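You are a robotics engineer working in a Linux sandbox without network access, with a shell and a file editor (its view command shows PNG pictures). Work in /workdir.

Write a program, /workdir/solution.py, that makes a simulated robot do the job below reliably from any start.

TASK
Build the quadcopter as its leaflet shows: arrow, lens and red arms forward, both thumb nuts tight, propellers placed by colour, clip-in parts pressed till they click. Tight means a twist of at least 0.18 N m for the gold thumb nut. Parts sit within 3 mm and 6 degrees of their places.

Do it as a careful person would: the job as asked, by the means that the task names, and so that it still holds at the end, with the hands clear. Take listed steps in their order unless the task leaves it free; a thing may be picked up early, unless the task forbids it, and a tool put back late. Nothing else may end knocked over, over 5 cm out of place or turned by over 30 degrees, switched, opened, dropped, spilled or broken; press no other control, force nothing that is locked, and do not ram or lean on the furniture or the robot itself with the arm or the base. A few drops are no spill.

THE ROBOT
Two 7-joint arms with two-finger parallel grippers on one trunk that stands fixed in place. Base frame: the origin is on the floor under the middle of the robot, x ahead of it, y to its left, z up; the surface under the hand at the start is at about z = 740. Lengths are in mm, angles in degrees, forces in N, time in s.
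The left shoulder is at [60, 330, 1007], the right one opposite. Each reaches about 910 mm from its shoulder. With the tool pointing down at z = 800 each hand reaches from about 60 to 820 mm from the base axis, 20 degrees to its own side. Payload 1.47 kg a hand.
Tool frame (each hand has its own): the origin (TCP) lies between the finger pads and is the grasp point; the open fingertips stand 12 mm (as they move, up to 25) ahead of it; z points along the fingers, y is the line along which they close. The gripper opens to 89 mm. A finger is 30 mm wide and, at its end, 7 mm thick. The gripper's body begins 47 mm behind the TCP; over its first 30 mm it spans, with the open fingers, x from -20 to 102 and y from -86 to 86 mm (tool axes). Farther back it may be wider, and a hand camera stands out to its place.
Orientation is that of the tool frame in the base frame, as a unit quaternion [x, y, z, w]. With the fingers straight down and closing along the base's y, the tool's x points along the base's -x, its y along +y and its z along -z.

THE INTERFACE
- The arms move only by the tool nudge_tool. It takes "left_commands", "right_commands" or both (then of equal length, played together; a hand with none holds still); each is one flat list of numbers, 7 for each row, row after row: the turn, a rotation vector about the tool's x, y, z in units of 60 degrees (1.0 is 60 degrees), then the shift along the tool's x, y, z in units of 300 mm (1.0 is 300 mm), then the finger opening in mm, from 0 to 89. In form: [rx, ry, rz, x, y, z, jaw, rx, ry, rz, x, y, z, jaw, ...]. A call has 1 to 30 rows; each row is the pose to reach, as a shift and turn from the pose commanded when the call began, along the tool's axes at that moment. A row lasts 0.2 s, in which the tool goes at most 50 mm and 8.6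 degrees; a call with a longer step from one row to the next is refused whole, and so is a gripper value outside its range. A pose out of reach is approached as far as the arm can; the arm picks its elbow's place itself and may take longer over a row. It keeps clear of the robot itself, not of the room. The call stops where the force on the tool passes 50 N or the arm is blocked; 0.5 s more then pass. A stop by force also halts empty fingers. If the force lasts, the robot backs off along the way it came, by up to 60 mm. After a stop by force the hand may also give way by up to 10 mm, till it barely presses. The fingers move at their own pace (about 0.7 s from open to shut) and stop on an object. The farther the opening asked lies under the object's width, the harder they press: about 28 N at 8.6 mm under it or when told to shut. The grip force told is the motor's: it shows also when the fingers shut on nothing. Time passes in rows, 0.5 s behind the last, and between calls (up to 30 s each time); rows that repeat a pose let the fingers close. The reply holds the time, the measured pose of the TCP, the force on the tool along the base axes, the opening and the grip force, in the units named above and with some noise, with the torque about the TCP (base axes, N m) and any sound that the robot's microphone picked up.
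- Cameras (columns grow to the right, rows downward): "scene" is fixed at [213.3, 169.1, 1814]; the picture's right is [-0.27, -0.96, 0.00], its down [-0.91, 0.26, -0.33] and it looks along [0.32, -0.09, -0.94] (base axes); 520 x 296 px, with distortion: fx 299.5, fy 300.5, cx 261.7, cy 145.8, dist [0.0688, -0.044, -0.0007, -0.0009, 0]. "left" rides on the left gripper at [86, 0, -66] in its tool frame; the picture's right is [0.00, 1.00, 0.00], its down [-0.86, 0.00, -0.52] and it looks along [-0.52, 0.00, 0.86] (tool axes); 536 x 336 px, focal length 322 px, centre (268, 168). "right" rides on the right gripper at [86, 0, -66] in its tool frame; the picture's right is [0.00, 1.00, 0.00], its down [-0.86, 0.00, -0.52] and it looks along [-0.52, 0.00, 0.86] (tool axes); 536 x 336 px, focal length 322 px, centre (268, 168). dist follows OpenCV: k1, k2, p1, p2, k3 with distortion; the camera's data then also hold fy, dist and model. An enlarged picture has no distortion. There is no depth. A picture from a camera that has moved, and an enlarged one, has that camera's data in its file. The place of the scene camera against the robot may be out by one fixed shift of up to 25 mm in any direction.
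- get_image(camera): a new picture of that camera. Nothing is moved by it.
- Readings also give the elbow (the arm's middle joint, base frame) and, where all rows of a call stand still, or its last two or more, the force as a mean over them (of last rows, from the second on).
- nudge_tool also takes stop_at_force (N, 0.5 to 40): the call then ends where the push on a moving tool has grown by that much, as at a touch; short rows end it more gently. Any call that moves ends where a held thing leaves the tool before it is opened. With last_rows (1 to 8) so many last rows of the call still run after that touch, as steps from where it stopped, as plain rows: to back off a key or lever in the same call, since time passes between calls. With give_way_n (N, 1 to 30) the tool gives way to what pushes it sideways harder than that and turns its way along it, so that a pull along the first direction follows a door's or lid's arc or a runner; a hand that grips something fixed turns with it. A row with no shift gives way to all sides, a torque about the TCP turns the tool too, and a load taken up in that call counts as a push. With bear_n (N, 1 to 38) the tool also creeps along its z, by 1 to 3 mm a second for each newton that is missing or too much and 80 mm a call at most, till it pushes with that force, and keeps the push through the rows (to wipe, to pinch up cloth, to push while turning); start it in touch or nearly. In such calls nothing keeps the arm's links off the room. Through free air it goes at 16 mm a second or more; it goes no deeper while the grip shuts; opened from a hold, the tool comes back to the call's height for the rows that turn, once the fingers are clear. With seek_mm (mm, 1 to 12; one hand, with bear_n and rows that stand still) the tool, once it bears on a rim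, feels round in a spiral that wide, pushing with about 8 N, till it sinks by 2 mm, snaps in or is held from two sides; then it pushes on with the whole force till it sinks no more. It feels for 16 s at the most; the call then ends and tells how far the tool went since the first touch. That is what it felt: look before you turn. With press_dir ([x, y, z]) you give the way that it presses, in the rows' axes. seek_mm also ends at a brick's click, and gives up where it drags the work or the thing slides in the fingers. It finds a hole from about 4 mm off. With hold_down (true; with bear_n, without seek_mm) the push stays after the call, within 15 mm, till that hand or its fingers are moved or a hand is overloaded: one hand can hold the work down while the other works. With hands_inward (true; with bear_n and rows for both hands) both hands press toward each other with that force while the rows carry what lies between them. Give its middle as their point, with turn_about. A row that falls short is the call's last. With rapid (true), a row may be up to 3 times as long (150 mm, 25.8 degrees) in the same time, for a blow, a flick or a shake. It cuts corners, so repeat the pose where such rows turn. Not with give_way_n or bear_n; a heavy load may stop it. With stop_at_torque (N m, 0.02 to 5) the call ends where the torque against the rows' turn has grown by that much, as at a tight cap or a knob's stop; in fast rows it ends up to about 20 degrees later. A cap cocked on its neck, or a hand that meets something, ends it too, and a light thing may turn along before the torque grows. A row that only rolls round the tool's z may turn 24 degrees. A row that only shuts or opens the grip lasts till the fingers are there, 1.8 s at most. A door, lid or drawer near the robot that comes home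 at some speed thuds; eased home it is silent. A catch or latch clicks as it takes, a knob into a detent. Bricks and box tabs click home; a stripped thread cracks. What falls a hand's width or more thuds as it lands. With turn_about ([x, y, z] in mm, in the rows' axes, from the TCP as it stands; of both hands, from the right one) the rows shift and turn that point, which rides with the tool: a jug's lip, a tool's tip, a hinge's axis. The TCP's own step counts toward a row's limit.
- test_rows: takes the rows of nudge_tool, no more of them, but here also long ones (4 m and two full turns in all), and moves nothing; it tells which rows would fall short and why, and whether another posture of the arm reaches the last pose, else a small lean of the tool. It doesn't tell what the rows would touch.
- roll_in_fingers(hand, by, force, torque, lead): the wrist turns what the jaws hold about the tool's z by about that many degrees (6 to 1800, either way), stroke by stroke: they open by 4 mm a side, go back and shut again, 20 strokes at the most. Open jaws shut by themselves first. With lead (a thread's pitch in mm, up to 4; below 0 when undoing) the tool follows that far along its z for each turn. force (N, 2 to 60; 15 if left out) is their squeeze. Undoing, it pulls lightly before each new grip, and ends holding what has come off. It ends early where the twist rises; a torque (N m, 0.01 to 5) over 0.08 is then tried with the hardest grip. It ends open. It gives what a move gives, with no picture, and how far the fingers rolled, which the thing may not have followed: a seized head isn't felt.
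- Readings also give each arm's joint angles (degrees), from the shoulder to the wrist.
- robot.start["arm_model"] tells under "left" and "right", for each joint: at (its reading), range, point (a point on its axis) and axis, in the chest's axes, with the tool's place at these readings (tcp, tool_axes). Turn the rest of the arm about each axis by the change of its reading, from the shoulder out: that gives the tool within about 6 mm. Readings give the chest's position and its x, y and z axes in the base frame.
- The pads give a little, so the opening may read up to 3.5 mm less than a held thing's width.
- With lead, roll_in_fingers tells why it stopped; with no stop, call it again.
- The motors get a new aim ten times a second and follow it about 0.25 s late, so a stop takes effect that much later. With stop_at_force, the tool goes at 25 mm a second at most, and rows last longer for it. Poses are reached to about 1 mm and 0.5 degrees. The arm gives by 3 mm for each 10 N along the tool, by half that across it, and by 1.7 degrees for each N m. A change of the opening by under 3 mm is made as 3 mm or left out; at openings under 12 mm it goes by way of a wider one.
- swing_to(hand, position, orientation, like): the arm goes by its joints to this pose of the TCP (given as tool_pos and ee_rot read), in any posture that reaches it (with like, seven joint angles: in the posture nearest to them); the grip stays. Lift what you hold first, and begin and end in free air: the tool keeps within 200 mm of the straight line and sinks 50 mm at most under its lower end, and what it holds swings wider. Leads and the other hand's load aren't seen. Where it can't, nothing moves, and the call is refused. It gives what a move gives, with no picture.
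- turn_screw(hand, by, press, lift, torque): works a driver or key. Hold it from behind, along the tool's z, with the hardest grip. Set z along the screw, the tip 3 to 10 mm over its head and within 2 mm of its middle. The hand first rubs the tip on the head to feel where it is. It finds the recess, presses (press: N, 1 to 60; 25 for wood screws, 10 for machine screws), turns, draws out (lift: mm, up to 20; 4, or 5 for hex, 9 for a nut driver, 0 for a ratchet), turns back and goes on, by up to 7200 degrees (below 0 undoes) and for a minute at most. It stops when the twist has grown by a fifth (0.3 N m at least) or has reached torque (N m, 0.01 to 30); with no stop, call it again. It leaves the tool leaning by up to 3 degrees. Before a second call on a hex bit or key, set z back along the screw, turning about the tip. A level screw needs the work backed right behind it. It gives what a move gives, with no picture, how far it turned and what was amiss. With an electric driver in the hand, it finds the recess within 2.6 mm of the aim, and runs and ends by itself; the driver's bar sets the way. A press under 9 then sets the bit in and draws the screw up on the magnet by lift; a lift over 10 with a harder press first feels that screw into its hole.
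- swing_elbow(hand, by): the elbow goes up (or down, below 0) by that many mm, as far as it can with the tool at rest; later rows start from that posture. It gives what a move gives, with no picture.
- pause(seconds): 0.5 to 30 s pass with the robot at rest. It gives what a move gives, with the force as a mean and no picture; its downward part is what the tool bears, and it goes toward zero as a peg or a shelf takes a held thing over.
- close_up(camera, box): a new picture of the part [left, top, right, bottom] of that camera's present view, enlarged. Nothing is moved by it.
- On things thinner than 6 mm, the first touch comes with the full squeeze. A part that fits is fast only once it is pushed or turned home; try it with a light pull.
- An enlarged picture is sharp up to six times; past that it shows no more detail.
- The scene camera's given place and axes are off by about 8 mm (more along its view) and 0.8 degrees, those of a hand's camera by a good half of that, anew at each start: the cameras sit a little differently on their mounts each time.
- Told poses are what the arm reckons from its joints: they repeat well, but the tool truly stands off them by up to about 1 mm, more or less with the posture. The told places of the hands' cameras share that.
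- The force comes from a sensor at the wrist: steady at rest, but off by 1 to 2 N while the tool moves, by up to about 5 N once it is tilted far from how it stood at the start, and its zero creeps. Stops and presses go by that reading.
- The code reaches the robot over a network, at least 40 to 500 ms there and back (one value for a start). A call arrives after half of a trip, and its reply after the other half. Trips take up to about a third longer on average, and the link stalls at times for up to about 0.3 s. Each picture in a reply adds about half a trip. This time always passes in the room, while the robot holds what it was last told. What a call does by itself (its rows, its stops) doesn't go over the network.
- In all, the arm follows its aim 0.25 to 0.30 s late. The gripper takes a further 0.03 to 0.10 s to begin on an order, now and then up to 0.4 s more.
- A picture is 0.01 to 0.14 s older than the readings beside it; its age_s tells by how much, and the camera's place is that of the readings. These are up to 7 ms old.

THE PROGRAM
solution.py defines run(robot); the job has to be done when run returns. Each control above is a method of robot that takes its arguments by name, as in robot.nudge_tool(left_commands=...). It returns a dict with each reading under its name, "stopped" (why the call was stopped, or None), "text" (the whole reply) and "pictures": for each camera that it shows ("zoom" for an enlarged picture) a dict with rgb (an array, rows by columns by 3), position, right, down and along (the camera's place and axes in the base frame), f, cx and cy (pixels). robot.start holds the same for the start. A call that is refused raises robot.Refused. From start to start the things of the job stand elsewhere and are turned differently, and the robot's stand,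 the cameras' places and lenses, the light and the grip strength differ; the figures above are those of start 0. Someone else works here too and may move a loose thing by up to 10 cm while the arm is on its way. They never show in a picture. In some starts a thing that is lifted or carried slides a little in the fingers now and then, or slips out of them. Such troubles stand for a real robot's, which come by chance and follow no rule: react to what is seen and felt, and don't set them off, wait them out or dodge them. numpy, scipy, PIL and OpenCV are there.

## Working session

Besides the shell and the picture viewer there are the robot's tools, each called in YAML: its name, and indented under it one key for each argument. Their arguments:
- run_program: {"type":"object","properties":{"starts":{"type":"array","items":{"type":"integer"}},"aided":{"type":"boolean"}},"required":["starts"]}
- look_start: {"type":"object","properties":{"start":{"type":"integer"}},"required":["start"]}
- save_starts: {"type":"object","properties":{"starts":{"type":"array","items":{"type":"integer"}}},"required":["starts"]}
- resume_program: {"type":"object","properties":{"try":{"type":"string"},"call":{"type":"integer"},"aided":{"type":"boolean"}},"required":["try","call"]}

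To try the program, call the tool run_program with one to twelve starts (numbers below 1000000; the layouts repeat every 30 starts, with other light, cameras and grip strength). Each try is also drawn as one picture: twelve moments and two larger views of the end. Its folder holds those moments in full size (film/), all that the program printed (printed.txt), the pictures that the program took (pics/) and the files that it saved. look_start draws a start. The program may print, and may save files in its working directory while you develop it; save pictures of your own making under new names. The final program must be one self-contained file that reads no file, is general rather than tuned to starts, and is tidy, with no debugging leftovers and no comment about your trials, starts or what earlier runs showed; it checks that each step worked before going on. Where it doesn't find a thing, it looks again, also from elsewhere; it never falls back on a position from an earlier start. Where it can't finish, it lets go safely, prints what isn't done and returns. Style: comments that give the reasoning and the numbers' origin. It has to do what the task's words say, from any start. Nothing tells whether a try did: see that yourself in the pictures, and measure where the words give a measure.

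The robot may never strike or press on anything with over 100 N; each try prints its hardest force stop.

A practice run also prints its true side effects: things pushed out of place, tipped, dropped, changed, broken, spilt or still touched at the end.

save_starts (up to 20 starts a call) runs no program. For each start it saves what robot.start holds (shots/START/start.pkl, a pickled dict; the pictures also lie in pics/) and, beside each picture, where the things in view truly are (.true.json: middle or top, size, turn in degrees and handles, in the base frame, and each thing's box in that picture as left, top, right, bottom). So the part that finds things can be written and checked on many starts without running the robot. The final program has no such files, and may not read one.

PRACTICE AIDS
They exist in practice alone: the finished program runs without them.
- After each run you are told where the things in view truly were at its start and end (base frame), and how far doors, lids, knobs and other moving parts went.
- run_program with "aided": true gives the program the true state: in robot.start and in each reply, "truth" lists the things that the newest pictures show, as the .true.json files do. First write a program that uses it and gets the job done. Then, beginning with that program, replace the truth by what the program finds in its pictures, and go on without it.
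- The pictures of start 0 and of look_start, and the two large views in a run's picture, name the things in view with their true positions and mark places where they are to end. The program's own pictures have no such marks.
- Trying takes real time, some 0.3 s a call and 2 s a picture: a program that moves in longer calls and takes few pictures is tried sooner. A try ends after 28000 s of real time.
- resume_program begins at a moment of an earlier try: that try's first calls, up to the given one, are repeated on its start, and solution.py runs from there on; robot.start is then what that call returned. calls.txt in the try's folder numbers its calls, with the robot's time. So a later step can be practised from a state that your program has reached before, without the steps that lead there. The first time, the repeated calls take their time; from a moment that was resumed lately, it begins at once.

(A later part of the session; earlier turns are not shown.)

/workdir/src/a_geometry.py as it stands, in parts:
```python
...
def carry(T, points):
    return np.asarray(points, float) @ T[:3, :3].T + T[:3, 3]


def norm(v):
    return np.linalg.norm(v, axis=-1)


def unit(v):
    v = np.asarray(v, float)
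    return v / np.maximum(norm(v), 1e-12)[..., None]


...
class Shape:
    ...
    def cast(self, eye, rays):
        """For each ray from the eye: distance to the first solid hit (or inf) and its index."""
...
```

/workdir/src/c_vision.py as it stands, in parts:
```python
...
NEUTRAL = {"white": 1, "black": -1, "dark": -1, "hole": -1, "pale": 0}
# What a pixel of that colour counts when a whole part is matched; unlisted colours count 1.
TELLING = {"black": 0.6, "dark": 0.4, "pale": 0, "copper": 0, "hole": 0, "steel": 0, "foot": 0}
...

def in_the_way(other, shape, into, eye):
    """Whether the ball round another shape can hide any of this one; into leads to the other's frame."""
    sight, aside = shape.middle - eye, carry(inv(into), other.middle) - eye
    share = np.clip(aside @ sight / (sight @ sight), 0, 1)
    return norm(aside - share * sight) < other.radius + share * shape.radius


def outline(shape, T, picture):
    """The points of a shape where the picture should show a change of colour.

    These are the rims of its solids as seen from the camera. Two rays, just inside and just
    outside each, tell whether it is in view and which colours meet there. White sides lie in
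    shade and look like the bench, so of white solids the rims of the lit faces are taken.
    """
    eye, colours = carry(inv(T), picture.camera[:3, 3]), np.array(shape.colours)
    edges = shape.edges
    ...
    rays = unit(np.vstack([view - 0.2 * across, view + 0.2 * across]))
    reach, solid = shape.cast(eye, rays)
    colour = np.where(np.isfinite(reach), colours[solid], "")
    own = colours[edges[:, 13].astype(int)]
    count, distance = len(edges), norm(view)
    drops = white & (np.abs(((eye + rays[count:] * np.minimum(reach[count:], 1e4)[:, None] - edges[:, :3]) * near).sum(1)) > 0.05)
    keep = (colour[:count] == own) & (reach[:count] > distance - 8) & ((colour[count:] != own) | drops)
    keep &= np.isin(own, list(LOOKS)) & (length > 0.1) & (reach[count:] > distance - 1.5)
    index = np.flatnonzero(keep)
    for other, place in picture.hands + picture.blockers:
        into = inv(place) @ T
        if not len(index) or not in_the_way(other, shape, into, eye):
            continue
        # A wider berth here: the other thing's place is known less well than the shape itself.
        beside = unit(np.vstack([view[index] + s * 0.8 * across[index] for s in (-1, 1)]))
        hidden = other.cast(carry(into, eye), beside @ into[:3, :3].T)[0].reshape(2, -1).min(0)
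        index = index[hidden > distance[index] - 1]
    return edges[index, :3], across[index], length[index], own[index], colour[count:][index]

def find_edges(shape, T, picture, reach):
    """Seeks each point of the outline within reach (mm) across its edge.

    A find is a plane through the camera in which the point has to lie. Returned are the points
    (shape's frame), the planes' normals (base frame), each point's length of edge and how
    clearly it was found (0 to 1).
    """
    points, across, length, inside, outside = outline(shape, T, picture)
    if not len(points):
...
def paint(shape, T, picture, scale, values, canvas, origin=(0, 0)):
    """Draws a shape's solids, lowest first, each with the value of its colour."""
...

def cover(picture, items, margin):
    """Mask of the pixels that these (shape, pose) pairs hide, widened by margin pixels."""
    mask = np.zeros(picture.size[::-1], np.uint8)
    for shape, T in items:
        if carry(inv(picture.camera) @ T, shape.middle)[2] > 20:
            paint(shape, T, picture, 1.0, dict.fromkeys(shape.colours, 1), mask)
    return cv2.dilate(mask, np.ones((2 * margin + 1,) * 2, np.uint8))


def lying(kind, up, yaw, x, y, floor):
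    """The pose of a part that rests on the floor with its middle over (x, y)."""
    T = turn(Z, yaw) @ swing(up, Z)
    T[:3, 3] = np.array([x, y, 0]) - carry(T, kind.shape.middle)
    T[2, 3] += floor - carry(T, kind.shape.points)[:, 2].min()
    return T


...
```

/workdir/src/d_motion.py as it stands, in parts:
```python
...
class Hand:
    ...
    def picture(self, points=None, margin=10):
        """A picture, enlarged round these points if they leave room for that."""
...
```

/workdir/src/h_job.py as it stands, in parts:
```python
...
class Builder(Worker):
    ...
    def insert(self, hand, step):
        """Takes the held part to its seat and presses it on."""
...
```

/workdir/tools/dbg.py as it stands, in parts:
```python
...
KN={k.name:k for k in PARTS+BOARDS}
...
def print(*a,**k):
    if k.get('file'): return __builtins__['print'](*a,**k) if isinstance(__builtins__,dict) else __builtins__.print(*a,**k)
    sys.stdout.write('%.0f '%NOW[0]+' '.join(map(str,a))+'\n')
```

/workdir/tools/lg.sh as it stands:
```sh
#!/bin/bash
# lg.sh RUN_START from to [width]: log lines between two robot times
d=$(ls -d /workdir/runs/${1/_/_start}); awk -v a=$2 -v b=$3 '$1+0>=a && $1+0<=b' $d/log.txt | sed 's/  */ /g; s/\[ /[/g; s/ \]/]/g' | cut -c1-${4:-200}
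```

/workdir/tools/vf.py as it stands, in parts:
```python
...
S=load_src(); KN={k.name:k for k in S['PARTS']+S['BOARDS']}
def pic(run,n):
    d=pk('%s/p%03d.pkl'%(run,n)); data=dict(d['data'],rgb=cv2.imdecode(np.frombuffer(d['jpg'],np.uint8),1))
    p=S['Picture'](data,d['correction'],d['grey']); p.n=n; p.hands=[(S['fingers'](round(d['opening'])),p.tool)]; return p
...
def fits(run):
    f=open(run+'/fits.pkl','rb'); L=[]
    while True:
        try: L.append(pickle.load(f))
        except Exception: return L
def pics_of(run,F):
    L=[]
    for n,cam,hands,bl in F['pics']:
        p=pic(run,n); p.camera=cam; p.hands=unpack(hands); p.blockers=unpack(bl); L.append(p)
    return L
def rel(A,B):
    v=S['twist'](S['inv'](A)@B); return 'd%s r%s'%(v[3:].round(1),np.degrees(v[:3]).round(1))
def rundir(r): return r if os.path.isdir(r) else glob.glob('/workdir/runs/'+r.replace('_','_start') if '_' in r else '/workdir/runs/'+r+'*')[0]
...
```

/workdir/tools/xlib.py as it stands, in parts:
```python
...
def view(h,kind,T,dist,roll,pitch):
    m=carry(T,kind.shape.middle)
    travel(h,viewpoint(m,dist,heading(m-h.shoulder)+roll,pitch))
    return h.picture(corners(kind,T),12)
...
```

```bash
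cd /workdir; cat runs/019_start106/log.txt | cut -c1-220 | head -30; python3 tools/vf.py 019_106 3 4:fl 5:fl 12 -s 1.5 -c 2; cat tools/dev.py
```

```text
 112 mount(flight controller) #53
 112  locate(flight controller@[ 785.8 -321.2  748. ] y5 t1, right) #53
 121   fit flight controller [1, 2] 0.88/336 d[-0.   0.3  0.6] r[ 0.4  0.9 -0. ]
 121  take(Pick(right w32 mid[ 0.  0. 11.] lean8 inpart8 roll5 spare8 cost2.7), [2]) #58
 127   fit flight controller [3] 0.99/190 d[-0.1 -0.1 -0.5] r[-0.2 -0.8 -0. ]
 127   fit flight controller [1, 2, 3] 0.92/526 d[0.1 0.1 0.5] r[ 0.2  0.6 -0. ]
 135   fit flight controller [4] 1.00/137 d[ 0.3 -0.2  0. ] r[-0.2 -1.2 -0.2]
 135  insert(right, flight controller) #67
 141   fit flight controller [5] 0.69/94 d[ 0.1  0.  -0.1] r[ 0.  -0.5  0.1]
 141   fit quad [5] 0.81/743 d[-0.1  0.1 -0.1] r[-0.1 -0.  -0.1]
import pickle,glob,sys,os
import numpy as np,cv2
np.set_printoptions(precision=2,suppress=True,linewidth=170)
def load_src(upto='z'):
    ns={}
    for f in sorted(glob.glob('/workdir/src/*.py')):
        if os.path.basename(f)[0]<=upto: exec(compile(open(f).read(),f,'exec'),ns)
    return ns
def pk(f): return pickle.load(open(f,'rb'))
def draw(S,pic,items,sc=2,reach=None):
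    im=cv2.resize(np.clip(pic.rgb*140,0,255).astype(np.uint8)[:,:,::-1],None,fx=sc,fy=sc,interpolation=cv2.INTER_CUBIC)
    for shape,T in items:
        P=S['outline'](shape,T,pic)[0]
        px=pic.project(S['carry'](T,P))[0]
        col=[(255,0,255)]*len(px)
        if reach:
            P,pl,ln,cl=S['find_edges'](shape,T,pic,reach)
            miss=((S['carry'](T,P)-pic.camera[:3,3])*pl).sum(1)
            col=[(0,255,0) if c>.15 and abs(m)<.4 else (0,255,255) if c>.15 else (255,0,255) for c,m in zip(cl,miss)]
        for q,c in zip(px,col): cv2.circle(im,tuple(np.round(((q+.5)*sc-.5)*16).astype(int)),int(16*(1.2 if sc>1 else .6)),c,-1,cv2.LINE_AA,4)
    return im
def ortho(S,pic,T,x0,x1,y0,y1,res=6,grid=10):
    xs=np.arange(x0,x1,1/res); ys=np.arange(y1,y0,-1/res)
    P=np.stack(np.meshgrid(xs,ys)+(np.zeros((len(ys),len(xs))),),-1)
    im=S['sample'](pic.rgb,pic.project(S['carry'](T,P))[0]); im=np.clip(im**.8*150,0,255).astype(np.uint8)[:,:,::-1].copy()
    o=im.copy()
    for x in range(int(np.ceil(x0/grid))*grid,int(x1),grid):
        u=int(round((x-x0)*res)); cv2.line(o,(u,0),(u,im.shape[0]),(0,255,255),1); cv2.putText(im,str(x),(u+1,10),0,.35,(0,255,255),1); cv2.putText(o,str(x),(u+1,10),0,.35,(0,255,255),1)
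    for y in range(int(np.ceil(y0/grid))*grid,int(y1),grid):
        v=int(round((y1-y)*res)); cv2.line(o,(0,v),(im.shape[1],v),(0,255,255),1); cv2.putText(im,str(y),(1,v-1),0,.35,(0,255,255),1); cv2.putText(o,str(y),(1,v-1),0,.35,(0,255,255),1)
    return cv2.addWeighted(im,.7,o,.3,0)
def grid(ims,cols,out='/workdir/view/m.png'):
    H=max(i.shape[0] for i in ims); W=max(i.shape[1] for i in ims); rows=(len(ims)+cols-1)//cols
    o=np.zeros((rows*H,cols*W,3),np.uint8)
    for k,im in enumerate(ims): o[k//cols*H:k//cols*H+im.shape[0],k%cols*W:k%cols*W+im.shape[1]]=im
    cv2.imwrite(out,o)
def kept(S,f):
    d=pk(f); C=d['told']
    p=S['Picture'](dict(f=d['f'],cx=d['centre'][0],cy=d['centre'][1],position=C[:3,3],right=C[:3,0],down=C[:3,1],along=C[:3,2],rgb=d['rgb']),np.eye(4),(135,135,135))
    p.camera=d['camera']; p.blockers=[(S['Shape'](s),T) for s,T in d['blockers']]; p.items=d['items']; return p
```

View /workdir/view/m.png

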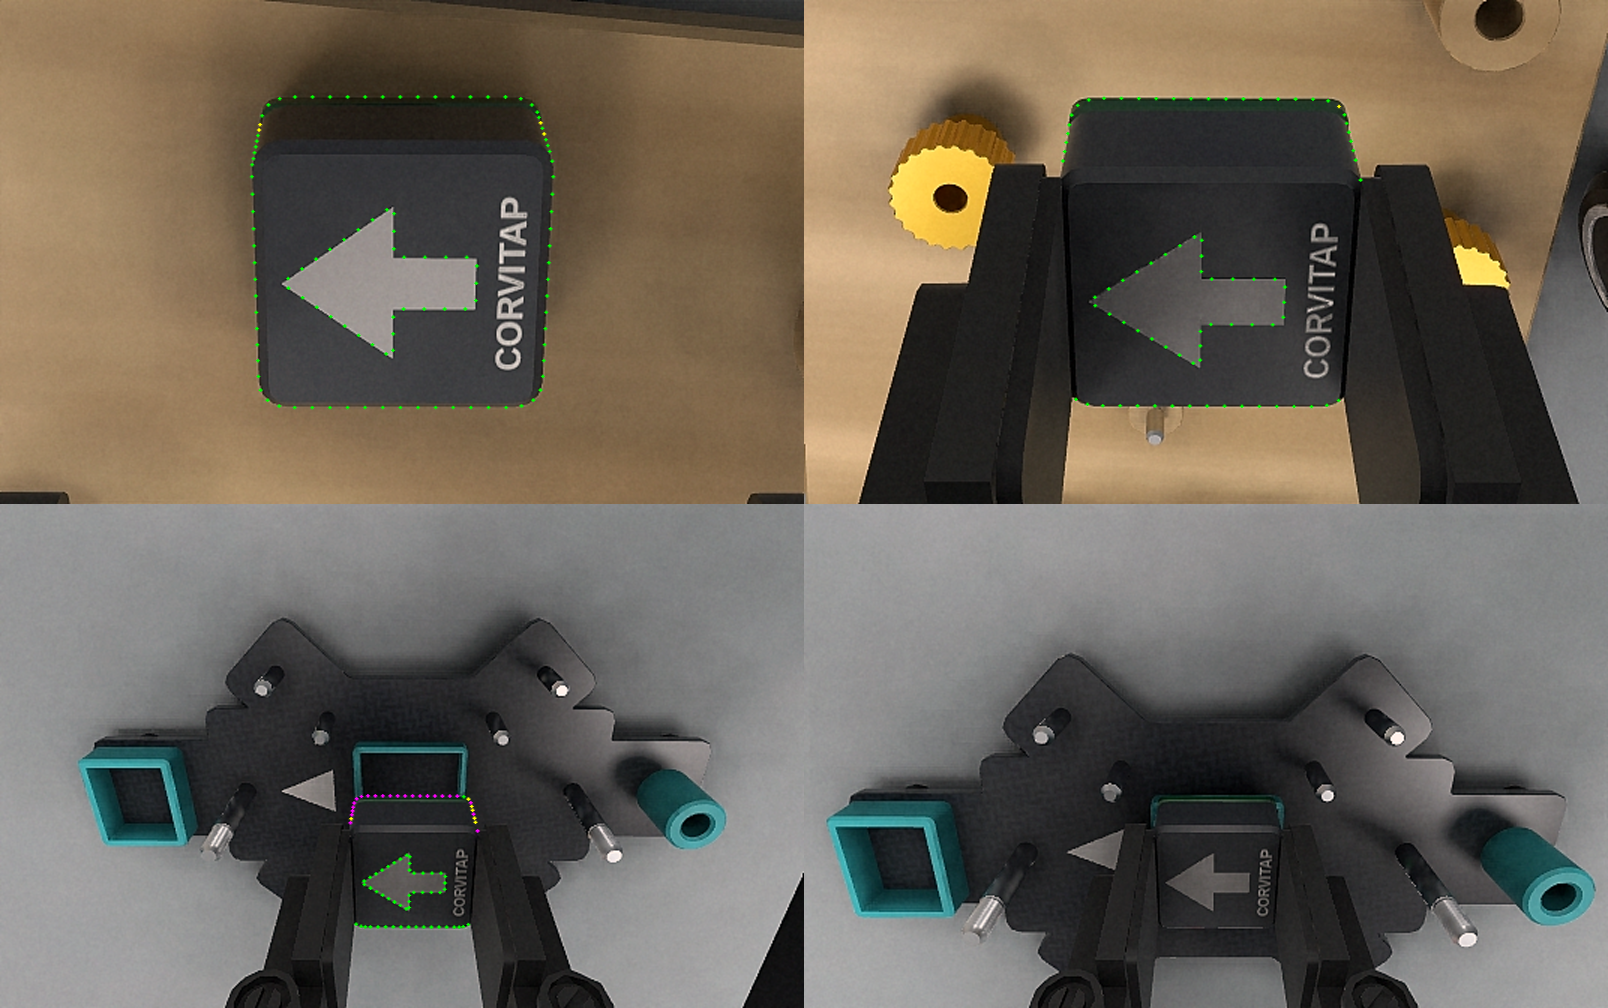

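```bash
cd /workdir; cat > /tmp/a.py <<'E'
import sys; sys.path.insert(0,'/workdir/tools')
from vf import *
run=rundir('019_106')
inv=S['inv']
for F in fits(run):
    P=pics_of(run,F); p=P[-1]
    print(F['kind'],[q.n for q in P],'out',F['out'][:3,3],'tool',p.tool[:3,3],'tool in part',(inv(F['out'])@p.tool)[:3,3],(inv(F['out'])@p.tool)[:3,2], 'corr',rel(p.told,p.camera))
for n in range(5,14): print(n,pic(run,n).tool[:3,3])
E
python3 /tmp/a.py; sed -n 50,75p runs/019_start106/calls.txt | cut -c1-200
```

```text
flight controller [1, 2] out [ 785.79 -320.88  748.57] tool [ 771.47 -270.77  886.77] tool in part [ -9.59  51.63 138.05] [ 0.02 -0.12 -0.99] corr d[-2.9 -2.7 -4.4] r[-0.2  0.1 -0. ]
flight controller [3] out [ 785.68 -320.94  748.1 ] tool [ 774.4  -321.43  837.22] tool in part [-9.91  0.55 89.28] [ 0.12  0.   -0.99] corr d[-2.9 -2.7 -4.4] r[-0.2  0.1 -0. ]
flight controller [1, 2, 3] out [ 785.81 -320.87  748.58] tool [ 774.4  -321.43  837.22] tool in part [-10.97   0.78  88.69] [ 0.13  0.   -0.99] corr d[-2.9 -2.7 -4.4] r[-0.2  0.1 -0. ]
flight controller [4] out [ 785.45 -321.59  853.8 ] tool [ 782.51 -321.6   888.64] tool in part [-2.04  0.08 34.91] [ 0.1   0.   -0.99] corr d[-2.9 -2.7 -4.4] r[-0.2  0.1 -0. ]
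flight controller [5] out [359.75  -0.71 783.63] tool [359.88   1.41 818.63] tool in part [-1.87  0.07 35.02] [ 0.1  0.  -1. ] corr d[-2.9 -2.7 -4.4] r[-0.2  0.1 -0. ]
quad [5] out [359.87   0.06 739.22] tool [359.88   1.41 818.63] tool in part [-1.31 -0.1  79.41] [ 0.1   0.   -0.99] corr d[-2.9 -2.7 -4.4] r[-0.2  0.1 -0. ]
5 [359.88   1.41 818.63]
6 [359.9   -0.09 799.25]
7 [360.14  -0.16 797.99]
8 [360.15  -0.48 795.87]
9 [360.07  -0.33 794.82]
10 [360.28  -0.2  793.54]
11 [360.16  -0.3  791.55]
12 [360.16  -0.19 790.46]
13 [360.33   0.01 789.98]
50 108.2 s nudge_tool
51 110.1 s swing_to
52 110.4 s close_up
53 111.8 s pause
54 115.5 s swing_to
55 115.7 s close_up
56 118.5 s swing_to
57 121.0 s swing_to
58 121.2 s close_up
59 124.1 s swing_to
60 126.2 s swing_to
61 127.3 s nudge_tool
62 127.6 s close_up
63 130.8 s nudge_tool
64 132.0 s nudge_tool
65 133.7 s nudge_tool
66 135.2 s nudge_tool
67 135.4 s close_up
68 139.5 s swing_to
69 140.9 s nudge_tool
70 141.1 s get_image
71 143.1 s nudge_tool
72 144.2 s nudge_tool
73 145.4 s nudge_tool
74 145.7 s get_image
75 147.2 s nudge_tool
```

```bash
cd /workdir; ls runs/018_start93 | grep -v '^p[0-9]' | tr '\n' ' '; cat runs/018_start93/printed.txt | head -30 | cut -c1-250; grep -E "steadying|ROLL" runs/018_start93/log.txt runs/018_start92/log.txt | cut -c1-250; cat tools/truth.py; ls; ls start0 start0/*
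```

```text
calls.txt film film.png fits.pkl log.txt pics printed.txt s00_76.pkl s01_115.pkl s02_141.pkl s03_166.pkl s04_191.pkl s05_217.pkl s06_244.pkl s07_323.pkl s07_404.pkl s08_427.pkl s09_458.pkl s10_510.pkl s10_866.pkl s11_904.pkl s12_962.pkl s13_990.pkl s14_1086.pkl s_hub_60.pkl s_look_390.pkl s_look_851.pkl solution.py 755 Trouble: the red arm no longer lies as it did.
1554 Trouble: the nose camera didn't go onto its seat.
1967 The quadcopter is built.
runs/018_start93/log.txt: 483   steadying(right, thumb nut@[415.5  -0.4 775.6] y-0 t0) -> ([415.7  -0.3 813.8] y43 t180, Pick(left w32 mid[50.   0.  28.7] lean38 inpart38 roll57 spare8 cost-2.8)) 
runs/018_start93/log.txt: 563   ROLL d[-1.8  1.  -3.2] r[   0.3   -0.3 -169.2] [0.06, 0.06, 0.02] None [0.6 0.  4.1] 1090.0
runs/018_start93/log.txt: 624   ROLL d[-1.2  1.6 -1.4] r[   0.4    1.4 -168.8] [0.06, 0.06, 0.02] None [ 0.4 -0.5  4.3] 1990.0
runs/018_start93/log.txt: 658   ROLL d[-1.   1.4 -0.9] r[ 0.6 -0.5 26.5] [0.06, 0.04, 0.03] the twist at the wrist rose to the torque asked for [ 0.7 -0.2  4.4] 2209.0
runs/018_start93/log.txt: 747   steadying(right, thumb nut@[301.6  -1.8 776.5] y59 t1) -> ([302.   -1.7 814.7] y54 t180, Pick(left w18 mid[16.  0. 27.] lean16 inpart15 roll69 spare8 cost-3.6)) 
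runs/018_start93/log.txt: 786   steadying(right, thumb nut@[301.6  -1.9 776.5] y59 t0) -> ([301.8  -1.8 814.8] y54 t180, Pick(left w18 mid[16.  0. 27.] lean15 inpart15 roll69 spare8 cost-3.6)) 
runs/018_start93/log.txt: 864   ROLL d[ 0.9 -0.7 -1.7] r[ -0.6   0.1 150.1] [0.02, 0.11, 0.02] None [0.8 0.2 0.9] 1050.0
runs/018_start93/log.txt: 924   ROLL d[ 0.8 -0.8  0.4] r[ -1.2  -0.6 150.5] [0.01, 0.18, 0.02] None [-0.9 -0.6  1.2] 1950.0
runs/018_start93/log.txt: 959   ROLL d[ 1.  -0.4  1. ] r[ 0.6 -0.9 -1.4] [0.01, 0.17, 0.02] the twist at the wrist rose to the torque asked for [-0.1 -0.4  0.9] 2212.0
runs/018_start92/log.txt: 638   steadying(right, thumb nut@[325.1  -3.8 776.6] y15 t0) -> ([325.1  -3.9 814.8] y51 t180, Pick(left w18 mid[16.  0. 27.] lean15 inpart15 roll58 spare8 cost-3.5)) 
runs/018_start92/log.txt: 714   ROLL d[ 0.4  0.7 -1.7] r[ -0.4  -0.7 150. ] [0.03, 0.05, -0.01] None [-0.2  0.   0.6] 1050.0
runs/018_start92/log.txt: 774   ROLL d[ 0.5  0.7 -0.4] r[ -0.4  -0.7 150.6] [0.02, 0.09, -0.01] None [0.1 0.  0.5] 1950.0
runs/018_start92/log.txt: 809   ROLL d[ 0.4  0.2 -0.5] r[ 0.2 -0.5 13.5] [-0.03, 0.09, -0.02] the twist at the wrist rose to the torque asked for [-0.3  0.1  0.2] 2214.0
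runs/018_start92/log.txt: 884   steadying(right, thumb nut@[431.8 -34.9 776.2] y180 t0) -> ([431.8 -35.1 814.4] y38 t180, Pick(left w18 mid[16.  0. 27.] lean15 inpart15 roll160 spare8 cost-3.5)) 
runs/018_start92/log.txt: 959   ROLL d[ 1.6  0.4 -2.5] r[ -0.4   0.2 160.8] [0.0, -0.06, -0.02] None [0.1 0.  0.2] 1060.0
runs/018_start92/log.txt:1018   ROLL d[ 1.8  0.8 -0.2] r[ -1.4  -0.5 161.1] [-0.01, -0.03, -0.01] None [ 1.1 -1.1  0.5] 1960.0
runs/018_start92/log.txt:1043   ROLL d[1.5 0.5 0.2] r[ -1.2  -0.6 127.2] [0.01, -0.04, -0.01] the twist at the wrist rose to the torque asked for [ 0.3 -0.4  0.9] 2099.0
import json,glob,pickle
def truth(s):
    out={}
    things=[]
    for c in ('scene','left','right'):
        try: d=json.load(open(f'/workdir/shots/{s}/pics/000_{c}.true.json'))
        except FileNotFoundError: continue
        for t in d['things']:
            k=(t['name'],tuple(t['centre']))
            if k not in out: out[k]=t
    return list(out.values())
if __name__=='__main__':
    import sys
    for s in sys.argv[1:]:
        print('---',s)
        st=pickle.load(open(f'/workdir/shots/{s}/start.pkl','rb'))
        p=st['pictures']['scene']
        print(p['position'],p['along'],p['f'],p['rgb'].shape,st['left_tool_pos'],st['right_tool_pos'],st['chest position'])
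        for t in sorted(truth(s),key=lambda t:t['name']):
            print('  %-26s'%t['name'],t['centre'],'yaw',t['yaw'],'tilt',t['tilt'],t['foot_top_z'],t['size'],{k:v for k,v in t.items() if k not in('name','centre','yaw','tilt','foot_top_z','size','box')})
pics
runs
shots
solution.py
src
start0
tools
view
start0:
pics

start0/pics:
000_left.json
000_left.png
000_right.json
000_right.png
000_scene.json
000_scene.png
```

```bash
cd /workdir; python3 tools/truth.py 24 | cut -c1-220
```

```text
--- 24
[ 353.7  -50.  1807.6] [ 0.2299  0.0301 -0.9727] 355.1 (296, 520, 3) [457.5, 69.2, 1033.6] [363.6, -286.5, 1090.5] [0.2, -0.1, 1007.0]
  clip-in battery            [406.0, -155.0, 753.0] yaw 20.0 tilt 0 [740.0, 766.0] [34.0, 68.0, 26.0] {}
  flight controller          [725.0, -49.0, 748.0] yaw 34.0 tilt 0 [740.0, 756.0] [32.0, 32.0, 16.0] {}
  gold thumb nut             [699.0, -158.0, 751.0] yaw 119.0 tilt 0 [740.0, 762.0] [26.0, 26.0, 22.0] {}
  gold thumb nut             [727.0, -332.0, 759.0] yaw -45.0 tilt 0 [748.0, 770.0] [26.0, 26.0, 22.0] {}
  gps mast                   [572.0, -135.0, 762.0] yaw -5.0 tilt 90 [740.0, 784.0] [44.0, 44.0, 85.0] {}
  green push-on propeller    [631.0, -312.0, 761.0] yaw 5.0 tilt 0 [754.0, 769.0] [18.0, 152.0, 15.0] {}
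  green push-on propeller    [582.0, -317.0, 761.0] yaw 5.0 tilt 0 [754.0, 769.0] [18.0, 152.0, 15.0] {}
  nose camera                [678.0, 54.0, 755.0] yaw -51.0 tilt 0 [740.0, 770.0] [26.0, 32.0, 30.0] {}
  orange push-on propeller   [532.0, -322.0, 761.0] yaw 5.0 tilt 0 [754.0, 769.0] [18.0, 152.0, 15.0] {}
  orange push-on propeller   [681.0, -308.0, 761.0] yaw 5.0 tilt 0 [754.0, 769.0] [18.0, 152.0, 15.0] {}
  quadcopter hub plate       [522.0, 15.0, 764.0] yaw 114.0 tilt 0 [740.0, 787.0] [119.0, 205.0, 47.0] {}
  red motor arm              [525.0, 175.0, 766.0] yaw 148.0 tilt 5 [730.0, 803.0] [136.0, 32.0, 62.0] {}
  red motor arm              [601.0, 336.0, 779.0] yaw 91.0 tilt 0 [748.0, 809.0] [136.0, 32.0, 62.0] {}
  top plate                  [802.0, 402.0, 758.0] yaw -4.0 tilt 10 [737.0, 778.0] [92.0, 136.0, 14.0] {}
  white motor arm            [545.0, 335.0, 779.0] yaw 91.0 tilt 0 [748.0, 809.0] [136.0, 32.0, 62.0] {}
  white motor arm            [657.0, 336.0, 779.0] yaw 91.0 tilt 0 [748.0, 809.0] [136.0, 32.0, 62.0] {}
```

```bash
cd /workdir; for d in runs/017_* runs/018_*; do echo "== $d"; cut -c1-110 $d/printed.txt | head -14; grep -c "thud" $d/log.txt; done; grep -h -E "slid|slip|left the tool|leaves" runs/01[78]*/log.txt | cut -c1-260 | head -20
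```

```text
== runs/017_start60
390 Trouble: something is in the way of the rear right arm.
463 Trouble: something is in the way of the rear right arm.
888 Trouble: the thumb nut slipped out of the fingers.
936 Trouble: the fingers didn't close on the thumb nut as they should.
986 Trouble: the thumb nut can't be handed over.
1809 The quadcopter is built.
0
== runs/017_start62
1324 Trouble: the green propeller slipped out of the fingers.
1379 Trouble: no green propeller is in sight.
1438 Trouble: no green propeller is in sight.
1499 Trouble: no green propeller is in sight.
1554 Trouble: no green propeller is in sight.
1614 Trouble: no green propeller is in sight.
1617 Not done: rear right propeller.
0
== runs/017_start67
160 Trouble: the flight controller has shifted in the fingers.
210 Trouble: the fingers didn't close on the flight controller as they should.
484 Trouble: the fingers can't get at the top plate.
524 Trouble: the fingers can't get at the top plate.
562 Trouble: the fingers can't get at the top plate.
601 Trouble: the fingers can't get at the top plate.
637 Trouble: the fingers can't get at the top plate.
676 Trouble: the fingers can't get at the top plate.
682 Not done: top plate, front thumb nut, rear thumb nut, battery, GPS mast, nose camera, front right propelle
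0
== runs/017_start69
835 Trouble: the thumb nut didn't come tight.
1266 The quadcopter is built.
0
== runs/018_start101
1131 Trouble: the nose camera doesn't go home.
1223 Trouble: the nose camera doesn't go home.
1315 Trouble: the nose camera doesn't go home.
1408 Trouble: the nose camera doesn't go home.
1500 Trouble: the nose camera doesn't go home.
1591 Trouble: the nose camera doesn't go home.
1594 Not done: nose camera, front right propeller, rear left propeller, front left propeller, rear right prope
0
== runs/018_start102
196 Trouble: the red arm slipped out of the fingers.
243 Trouble: the left arm was stopped on its way.
246 Trouble: the red arm slipped out of the fingers.
862 Trouble: the quadcopter isn't where it was.
1185 Trouble: the battery doesn't stand in its place.
1245 Trouble: no battery is in sight.
1304 Trouble: no battery is in sight.
1365 Trouble: no battery is in sight.
1423 Trouble: no battery is in sight.
1482 Trouble: no battery is in sight.
1485 Not done: battery, GPS mast, nose camera, front right propeller, rear left propeller, front left propelle
1
== runs/018_start106
220 Trouble: the flight controller doesn't go home.
307 Trouble: the flight controller doesn't go home.
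395 Trouble: the flight controller doesn't go home.
483 Trouble: the flight controller doesn't go home.
569 Trouble: the flight controller doesn't go home.
622 Trouble: the flight controller doesn't go home.
625 Not done: flight controller, front right arm, front left arm, rear left arm, rear right arm, top plate, fr
0
== runs/018_start115
1194 Trouble: the nose camera doesn't go home.
1281 Trouble: the nose camera doesn't go home.
1368 Trouble: the nose camera doesn't go home.
1458 Trouble: the nose camera doesn't go home.
1546 Trouble: the nose camera doesn't go home.
1634 Trouble: the nose camera doesn't go home.
1638 Not done: nose camera, front right propeller, rear left propeller, front left propeller, rear right prope
0
== runs/018_start90
261 Trouble: the flight controller doesn't go home.
341 Trouble: the flight controller doesn't go home.
420 Trouble: the flight controller doesn't go home.
499 Trouble: the flight controller doesn't go home.
579 Trouble: the flight controller doesn't go home.
657 Trouble: the flight controller doesn't go home.
660 Not done: flight controller, front right arm, front left arm, rear left arm, rear right arm, top plate, fr
0
== runs/018_start92
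220 Trouble: the flight controller doesn't go home.
296 Trouble: the flight controller doesn't go home.
553 Trouble: the thumb nut slipped out of the fingers.
1071 Trouble: the right arm was stopped on its way.
1074 Trouble: the battery slipped out of the fingers.
1254 Trouble: the nose camera has shifted in the fingers.
1498 Trouble: the green propeller slipped out of the fingers.
1564 The quadcopter is built.
2
== runs/018_start93
755 Trouble: the red arm no longer lies as it did.
1554 Trouble: the nose camera didn't go onto its seat.
1967 The quadcopter is built.
0
== runs/018_start97
48 Trouble: the hub plate didn't show clearly enough.
96 Trouble: the hub plate didn't show clearly enough.
380 Trouble: the flight controller doesn't go home.
414 Trouble: the flight controller doesn't stand in its place.
1526 Trouble: the GPS mast doesn't go home.
1626 Trouble: the GPS mast doesn't go home.
1727 Trouble: the GPS mast doesn't go home.
1828 Trouble: the GPS mast doesn't go home.
1930 Trouble: the GPS mast doesn't go home.
2029 Trouble: the GPS mast doesn't go home.
2032 Not done: GPS mast, nose camera, front right propeller, rear left propeller, front left propeller, rear r
0
 888   #391 nudge_tool stopped in row 3 (right hand): the held thing left the tool; the commanded pose is now the measured one F [-0.1  0.1  0.3] open 0.0
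 888   TROUBLE the thumb nut slipped out of the fingers in take 
1324   TROUBLE the green propeller slipped out of the fingers in put_down 
 825   #358 roll_in_fingers fingers rolled: 140.0 | strokes: 3 | stopped: it turns too hard, or the strokes slip, at about 0.24 N m F [ 0.  -0.5  0.1] open 38.4
 825   ROLL d[-3.3  1.8  0.3] r[  0.1  -1.1 150.3] [0.09, 0.0, 0.0] it turns too hard, or the strokes slip, at about 0.24 N m [ 0.1 -0.4  0.2] 2130.0
 195   #114 nudge_tool stopped in row 3 (left hand): the held thing left the tool; the commanded pose is now the measured one F [-0.2  0.  -0.3] open 0.0
 196   TROUBLE the red arm slipped out of the fingers in take 
 243   #142 swing_to heard: thud | stopped (left hand): the held thing left the tool; the commanded pose is now the measured one F [-2.3 -4.9  0.1] open 0.0
 246   TROUBLE the red arm slipped out of the fingers in put_down 
 553   #419 nudge_tool stopped in row 3 (right hand): the held thing left the tool; the commanded pose is now the measured one F [ 0.4  0.  -0.7] open 0.0
 553   TROUBLE the thumb nut slipped out of the fingers in take 
1071   #602 swing_to heard: thud | stopped (right hand): the held thing left the tool; the commanded pose is now the measured one F [-2.3  3.   0. ] open 0.0
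1074   TROUBLE the battery slipped out of the fingers in put_down 
1498   #929 nudge_tool heard: thud | stopped in row 3 (right hand): the held thing left the tool; the commanded pose is now the measured one F [-0.3 -0.3 -0.3] open 0.0
1498   TROUBLE the green propeller slipped out of the fingers in take 
1280   #549 roll_in_fingers fingers rolled: 140.0 | strokes: 3 | stopped: it turns too hard, or the strokes slip, at about 0.26 N m F [-0.3  0.3  0.6] open 39.3
1280   ROLL d[-2.  -0.6  0.3] r[  0.1   0.2 150.6] [-0.09, -0.02, 0.01] it turns too hard, or the strokes slip, at about 0.26 N m [ 0.   0.1 -1.2] 2130.0
```

```bash
cd /workdir; cp -r src /tmp/src_018; python3 - <<'E'
import re
p='src/c_vision.py'; s=open(p).read()
old=s[s.index('def in_the_way(other'):s.index('def outline(')]
new='''def in_line(other, shape, into, eye):
    """Whether the balls round two shapes overlap as seen from the eye; into leads to the other's frame."""
    sight, aside = shape.middle - eye, carry(inv(into), other.middle) - eye
    share = max(0, aside @ sight / (sight @ sight))
    return norm(aside - share * sight) < other.radius + share * shape.radius


'''
s=s.replace(old,new)
old=s[s.index('    index = np.flatnonzero(keep)\n'):s.index('def find_edges')]
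new='''    index, backdrop, faint = np.flatnonzero(keep), reach[count:].copy(), np.zeros(count, bool)
    for other, place in picture.hands + picture.blockers:
        into = inv(place) @ T
        if not len(index) or not in_line(other, shape, into, eye):
            continue
        # A wider berth here: the other thing's place is known less well than the shape itself.
        beside = unit(np.vstack([view[index] + s * 0.8 * across[index] for s in (-1, 1)]))
        depth, solid = (v.reshape(2, -1) for v in other.cast(carry(into, eye), beside @ into[:3, :3].T))
        nearer = depth[1] < backdrop[index]
        backdrop[index[nearer]] = depth[1, nearer]
        faint[index[nearer]] = np.isin(np.array(other.colours)[solid[1, nearer]], DARK) & np.isin(own[index[nearer]], DARK)
        index = index[depth.min(0) > distance[index] - 1]
    # Black before black shows no edge, and a search for it would only find some other one.
    index = index[~faint[index]]
    return edges[index, :3], across[index], length[index], own[index], colour[count:][index]


'''
s=s.replace(old,new)
s=s.replace('''# What a pixel of that colour counts''','''DARK = ["black", "dark"]
# What a pixel of that colour counts''')
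old=s[s.index('def cover('):s.index('def lying(')]
new='''def cover(picture, items, margin, colours=None):
    """Mask of the pixels that these (shape, pose) pairs, or their solids of these colours, hide; widened by margin."""
    mask = np.zeros(picture.size[::-1], np.uint8)
    for shape, T in items:
        if carry(inv(picture.camera) @ T, shape.middle)[2] > 20:
            paint(shape, T, picture, 1.0, dict.fromkeys(colours or shape.colours, 1), mask)
    return cv2.dilate(mask, np.ones((2 * margin + 1,) * 2, np.uint8))


'''
s=s.replace(old,new)
open(p,'w').write(s)
E
cat > /tmp/a.py <<'E'
import sys; sys.path.insert(0,'/workdir/tools')
from vf import *
import time
run=rundir('019_106')
FS=fits(run)
hub=[F for F in FS if F['kind']=='quad'][0]['out']
F=[F for F in FS if F['kind'].startswith('fl') and F['pics'][0][0]==5][0]
P=pics_of(run,F); sh=KN[F['kind']].shape
TL=S['inv'](P[0].tool)@F['T']
for n in (5,6,7,8,9,10,11,12):
    p=pic(run,n); T=p.tool@TL
    for bl in ([],[(KN['hub plate'].shape,hub)]):
        p.blockers=bl; t=time.time()
        f=S['fit_pose'](sh,T,[p],F['prior'],F['reaches']); print(n,len(bl),'%.2f/%.0f'%(f.share,f.matched),rel(T,f.T),'%.2f'%(time.time()-t))
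E
python3 /tmp/a.py; bash tools/lg.sh 018_106 150 225 230
```

```text
5 0 0.69/94 d[ 0.1  0.  -0.1] r[ 0.  -0.5  0.1] 0.01
5 1 0.96/93 d[ 0.1  0.  -0.1] r[ 0.  -0.5  0.1] 0.01
6 0 0.60/81 d[ 0.1  0.  -0.1] r[ 0.1 -0.4  0.2] 0.01
6 1 0.77/75 d[-0. -0.  0.] r[-0.   0.4  0.1] 0.01
7 0 0.54/73 d[-0.1  0.  -0. ] r[0.1 0.5 0.1] 0.01
7 1 0.68/66 d[-0.  0.  0.] r[0.1 0.3 0.1] 0.01
8 0 0.58/79 d[-0.  0.  0.] r[0.1 0.4 0.1] 0.01
8 1 0.75/75 d[-0.  0.  0.] r[0.  0.3 0.1] 0.01
9 0 0.60/81 d[ 0.2  0.1 -0. ] r[ 0.2 -0.3  0.2] 0.01
9 1 0.69/69 d[0.1 0.  0.1] r[0.1 0.1 0.1] 0.01
10 0 0.57/77 d[0.1 0.  0.1] r[0.1 0.2 0.2] 0.01
10 1 0.74/75 d[0.1 0.  0. ] r[0.1 0.1 0.2] 0.01
11 0 0.57/77 d[-0.1 -0.   0. ] r[-0.1  0.6  0. ] 0.01
11 1 0.98/73 d[-0.1 -0.1  0. ] r[-0.2  0.6  0. ] 0.01
12 0 0.65/88 d[ 0.1 -0.  -0.2] r[-0.  -0.7  0.1] 0.01
12 1 0.98/74 d[-0.2 -0.1 -0. ] r[-0.1  0.7  0. ] 0.01
 155 PUSH 11.3:0 -1.0:0 -1.0:3 -1.2:7 -1.2:9 -1.2:13 -1.4:14 -1.7:16 -3.1:17 -3.8:18 -4.9:18 [-1.7 -1. 17.9]
 161 fit quad [25] 0.76/942 d[-0.1 0.4 -0.3] r[-0.1 -0.1 0.1]
 161 fit flight controller [25] 0.55/88 d[0.8 0.2 -0.3] r[0.1 0.3 0.]
 161 press_on(flight controller@[360. 0.1 751.1] y-90 t0, 35) #85
 166 fit quad [26] 0.71/763 d[-0.2 0.2 -0.] r[0.1 -0. 0.]
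 218 PUSH 10.6:0 4.9:0 4.9:0 5.0:0 5.0:0 5.0:0 5.0:0 5.0:0 5.0:0 4.9:0 4.9:0 4.9:0 4.9:0 4.9:0 4.9:0 4.9:0 4.9:0 4.9:0 4.9:-0 4.9:0 4.9:0 4.9:0 4.9:0 4.9:-0 4.9:0 4.9:0 4.9:0 4.9:-0 4.9:-0 4.9:0 4.9:-0 4.9:1 4.9:0 4.9:0 4.9:0 4.9:
 220 TROUBLE the flight controller doesn't go home in mount 
 220 empty_hands() #131
 220 look_again() #131
```

```bash
cd /workdir; cat > /tmp/a.py <<'E'
import sys; sys.path.insert(0,'/workdir/tools')
from vf import *
inv=S['inv']
# in-hand fits: prior is not diagonal
for run in sorted(glob.glob('/workdir/runs/01[78]_*')):
    out=[]
    for F in fits(run):
        if F['reaches']==(2.5,1.5,1,0.7) and abs(F['prior']-np.diag(np.diag(F['prior']))).max()>1e-6:
            P=pics_of(run,F); p=P[0]; sh=KN[F['kind']].shape
            f=S['fit_pose'](sh,F['T'],P,F['prior'],F['reaches'])
            A=inv(p.tool)@F['T']; B=inv(p.tool)@f.T
            d=S['carry'](B,sh.middle)-S['carry'](A,sh.middle); r=np.degrees(S['twist'](B@inv(A))[:3])
            if f.share<0.66 or np.linalg.norm(d)>2 or np.linalg.norm(r)>3: out.append('%d %s %.2f d%s r%s'%(p.n,F['kind'][:8],f.share,d.round(0),r.round(0)))
    print(run[-12:],'; '.join(out).replace('. ',' ').replace('.]',']').replace('  ',' '))
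E
python3 /tmp/a.py
```

```text
/017_start60 59 white ar 0.52 d[ 0 0 -1] r[ 0 0 -0]; 69 white ar 0.46 d[1 0 1] r[-0 -1 -0]; 70 white ar 0.46 d[-0 -0 -0] r[ 0 1 -0]
/017_start62 77 battery 0.65 d[-0 0 -0] r[-0 -0 0]; 91 nose cam 0.58 d[-0 0 -0] r[-0 0 0]
/017_start67 
/017_start69 28 flight c 0.63 d[ 0 -0 0] r[ 0 0 -0]; 50 white ar 0.90 d[-1 -0 2] r[-0 -1 -0]; 104 nose cam 0.47 d[-0 -0 -0] r[ 0 -0 -0]
018_start101 53 top plat 0.62 d[-0 -0 0] r[0 0 0]; 75 battery 0.63 d[ 0 0 -0] r[0 0 0]
018_start102 120 battery 0.59 d[-1 -0 1] r[ 1 -3 -1]; 121 battery 0.58 d[ 0 -0 0] r[ 0 -0 0]
018_start106 
018_start115 
/018_start90 36 flight c 0.58 d[ 0 -0 -0] r[ 0 -0 -0]
/018_start92 57 red arm 0.91 d[-0 -0 4] r[0 4 0]; 117 battery 0.65 d[-0 0 -0] r[-0 -0 0]; 131 nose cam 0.64 d[-0 0 -0] r[-0 0 0]; 132 nose cam 0.20 d[0 0 0] r[-0 1 0]; 144 nose cam 0.44 d[-1 0 -1] r[-0 -2 0]
/018_start93 36 flight c 0.59 d[ 0 -0 0] r[-0 0 0]; 65 top plat 0.64 d[ 0 -0 -0] r[-0 0 -0]; 97 battery 0.66 d[-0 0 -0] r[-0 -0 0]; 110 nose cam 0.57 d[ 0 -0 -1] r[-0 0 0]; 111 nose cam 0.63 d[ 0 0 -0] r[-0 0 -0]
/018_start97 50 flight c 0.56 d[-0 -0 -0] r[-0 -0 -0]; 72 flight c 0.55 d[ 0 0 -0] r[-0 0 0]
```

```bash
cd /workdir; python3 tools/vf.py 018_92 131:nose 132:nose 144:nose 117:batt -s 1.2 -c 2 -r; grep -n "calibrate" runs/018_start97/log.txt | cut -c1-200;  bash tools/lg.sh 018_97 0 50 250 | head
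```

```text
131 nose camera 0.64/51 d[-0.  -0.   0.1] r[-0.3  0.1 -0. ]
132 nose camera 0.20/15 d[-0.2 -0.4 -0.3] r[-0.6  0.3 -0.3]
144 nose camera 0.44/34 d[-0.3  1.   0.7] r[ 1.8  0.3 -0.2]
117 battery 0.65/113 d[-0.1  0.2  0.1] r[ 0.2  0.2 -0. ]
3:  48  calibrate [7, 8, 9, 10, 11] d[0. 0. 0.] r[0. 0. 0.] [ 775.3 1409.5  740. ] y97 t0 (0, np.float64(1.0161200644022038e-08))
8:  96  calibrate [18, 19, 20, 21, 22] d[ 0.  -1.2 16.6] r[ 0.3 -0.3 -0.1] [537.5  -4.1 740.6] y88 t0 (1, np.float64(0.7543288477420087))
13: 138  calibrate [29, 30, 31, 32, 33] d[ 1.5  5.3 19.5] r[ 0.2 -0.5  0. ] [540.8 -11.2 739.6] y88 t0 (5, np.float64(0.7917505100926175))
14: 160  calibrate [34, 35, 36, 37, 38] d[ 3.1 -1.2 -5.6] r[ 0.6  0.4 -0.3] [540.2 -10.9 739.3] y88 t0 (5, np.float64(0.6003456119806889))
 0 get_to_know() #0
 29 stock [1, 2, 3, 4, 5, 6] hub plate [542. -13. 785.]0.68 MISSING []
 48 calibrate [7, 8, 9, 10, 11] d[0. 0. 0.] r[0. 0. 0.] [775.3 1409.5 740.] y97 t0 (0, np.float64(1.0161200644022038e-08))
 48 TROUBLE the hub plate didn't show clearly enough in get_to_know 
 48 empty_hands() #24
 48 get_to_know() #24
```

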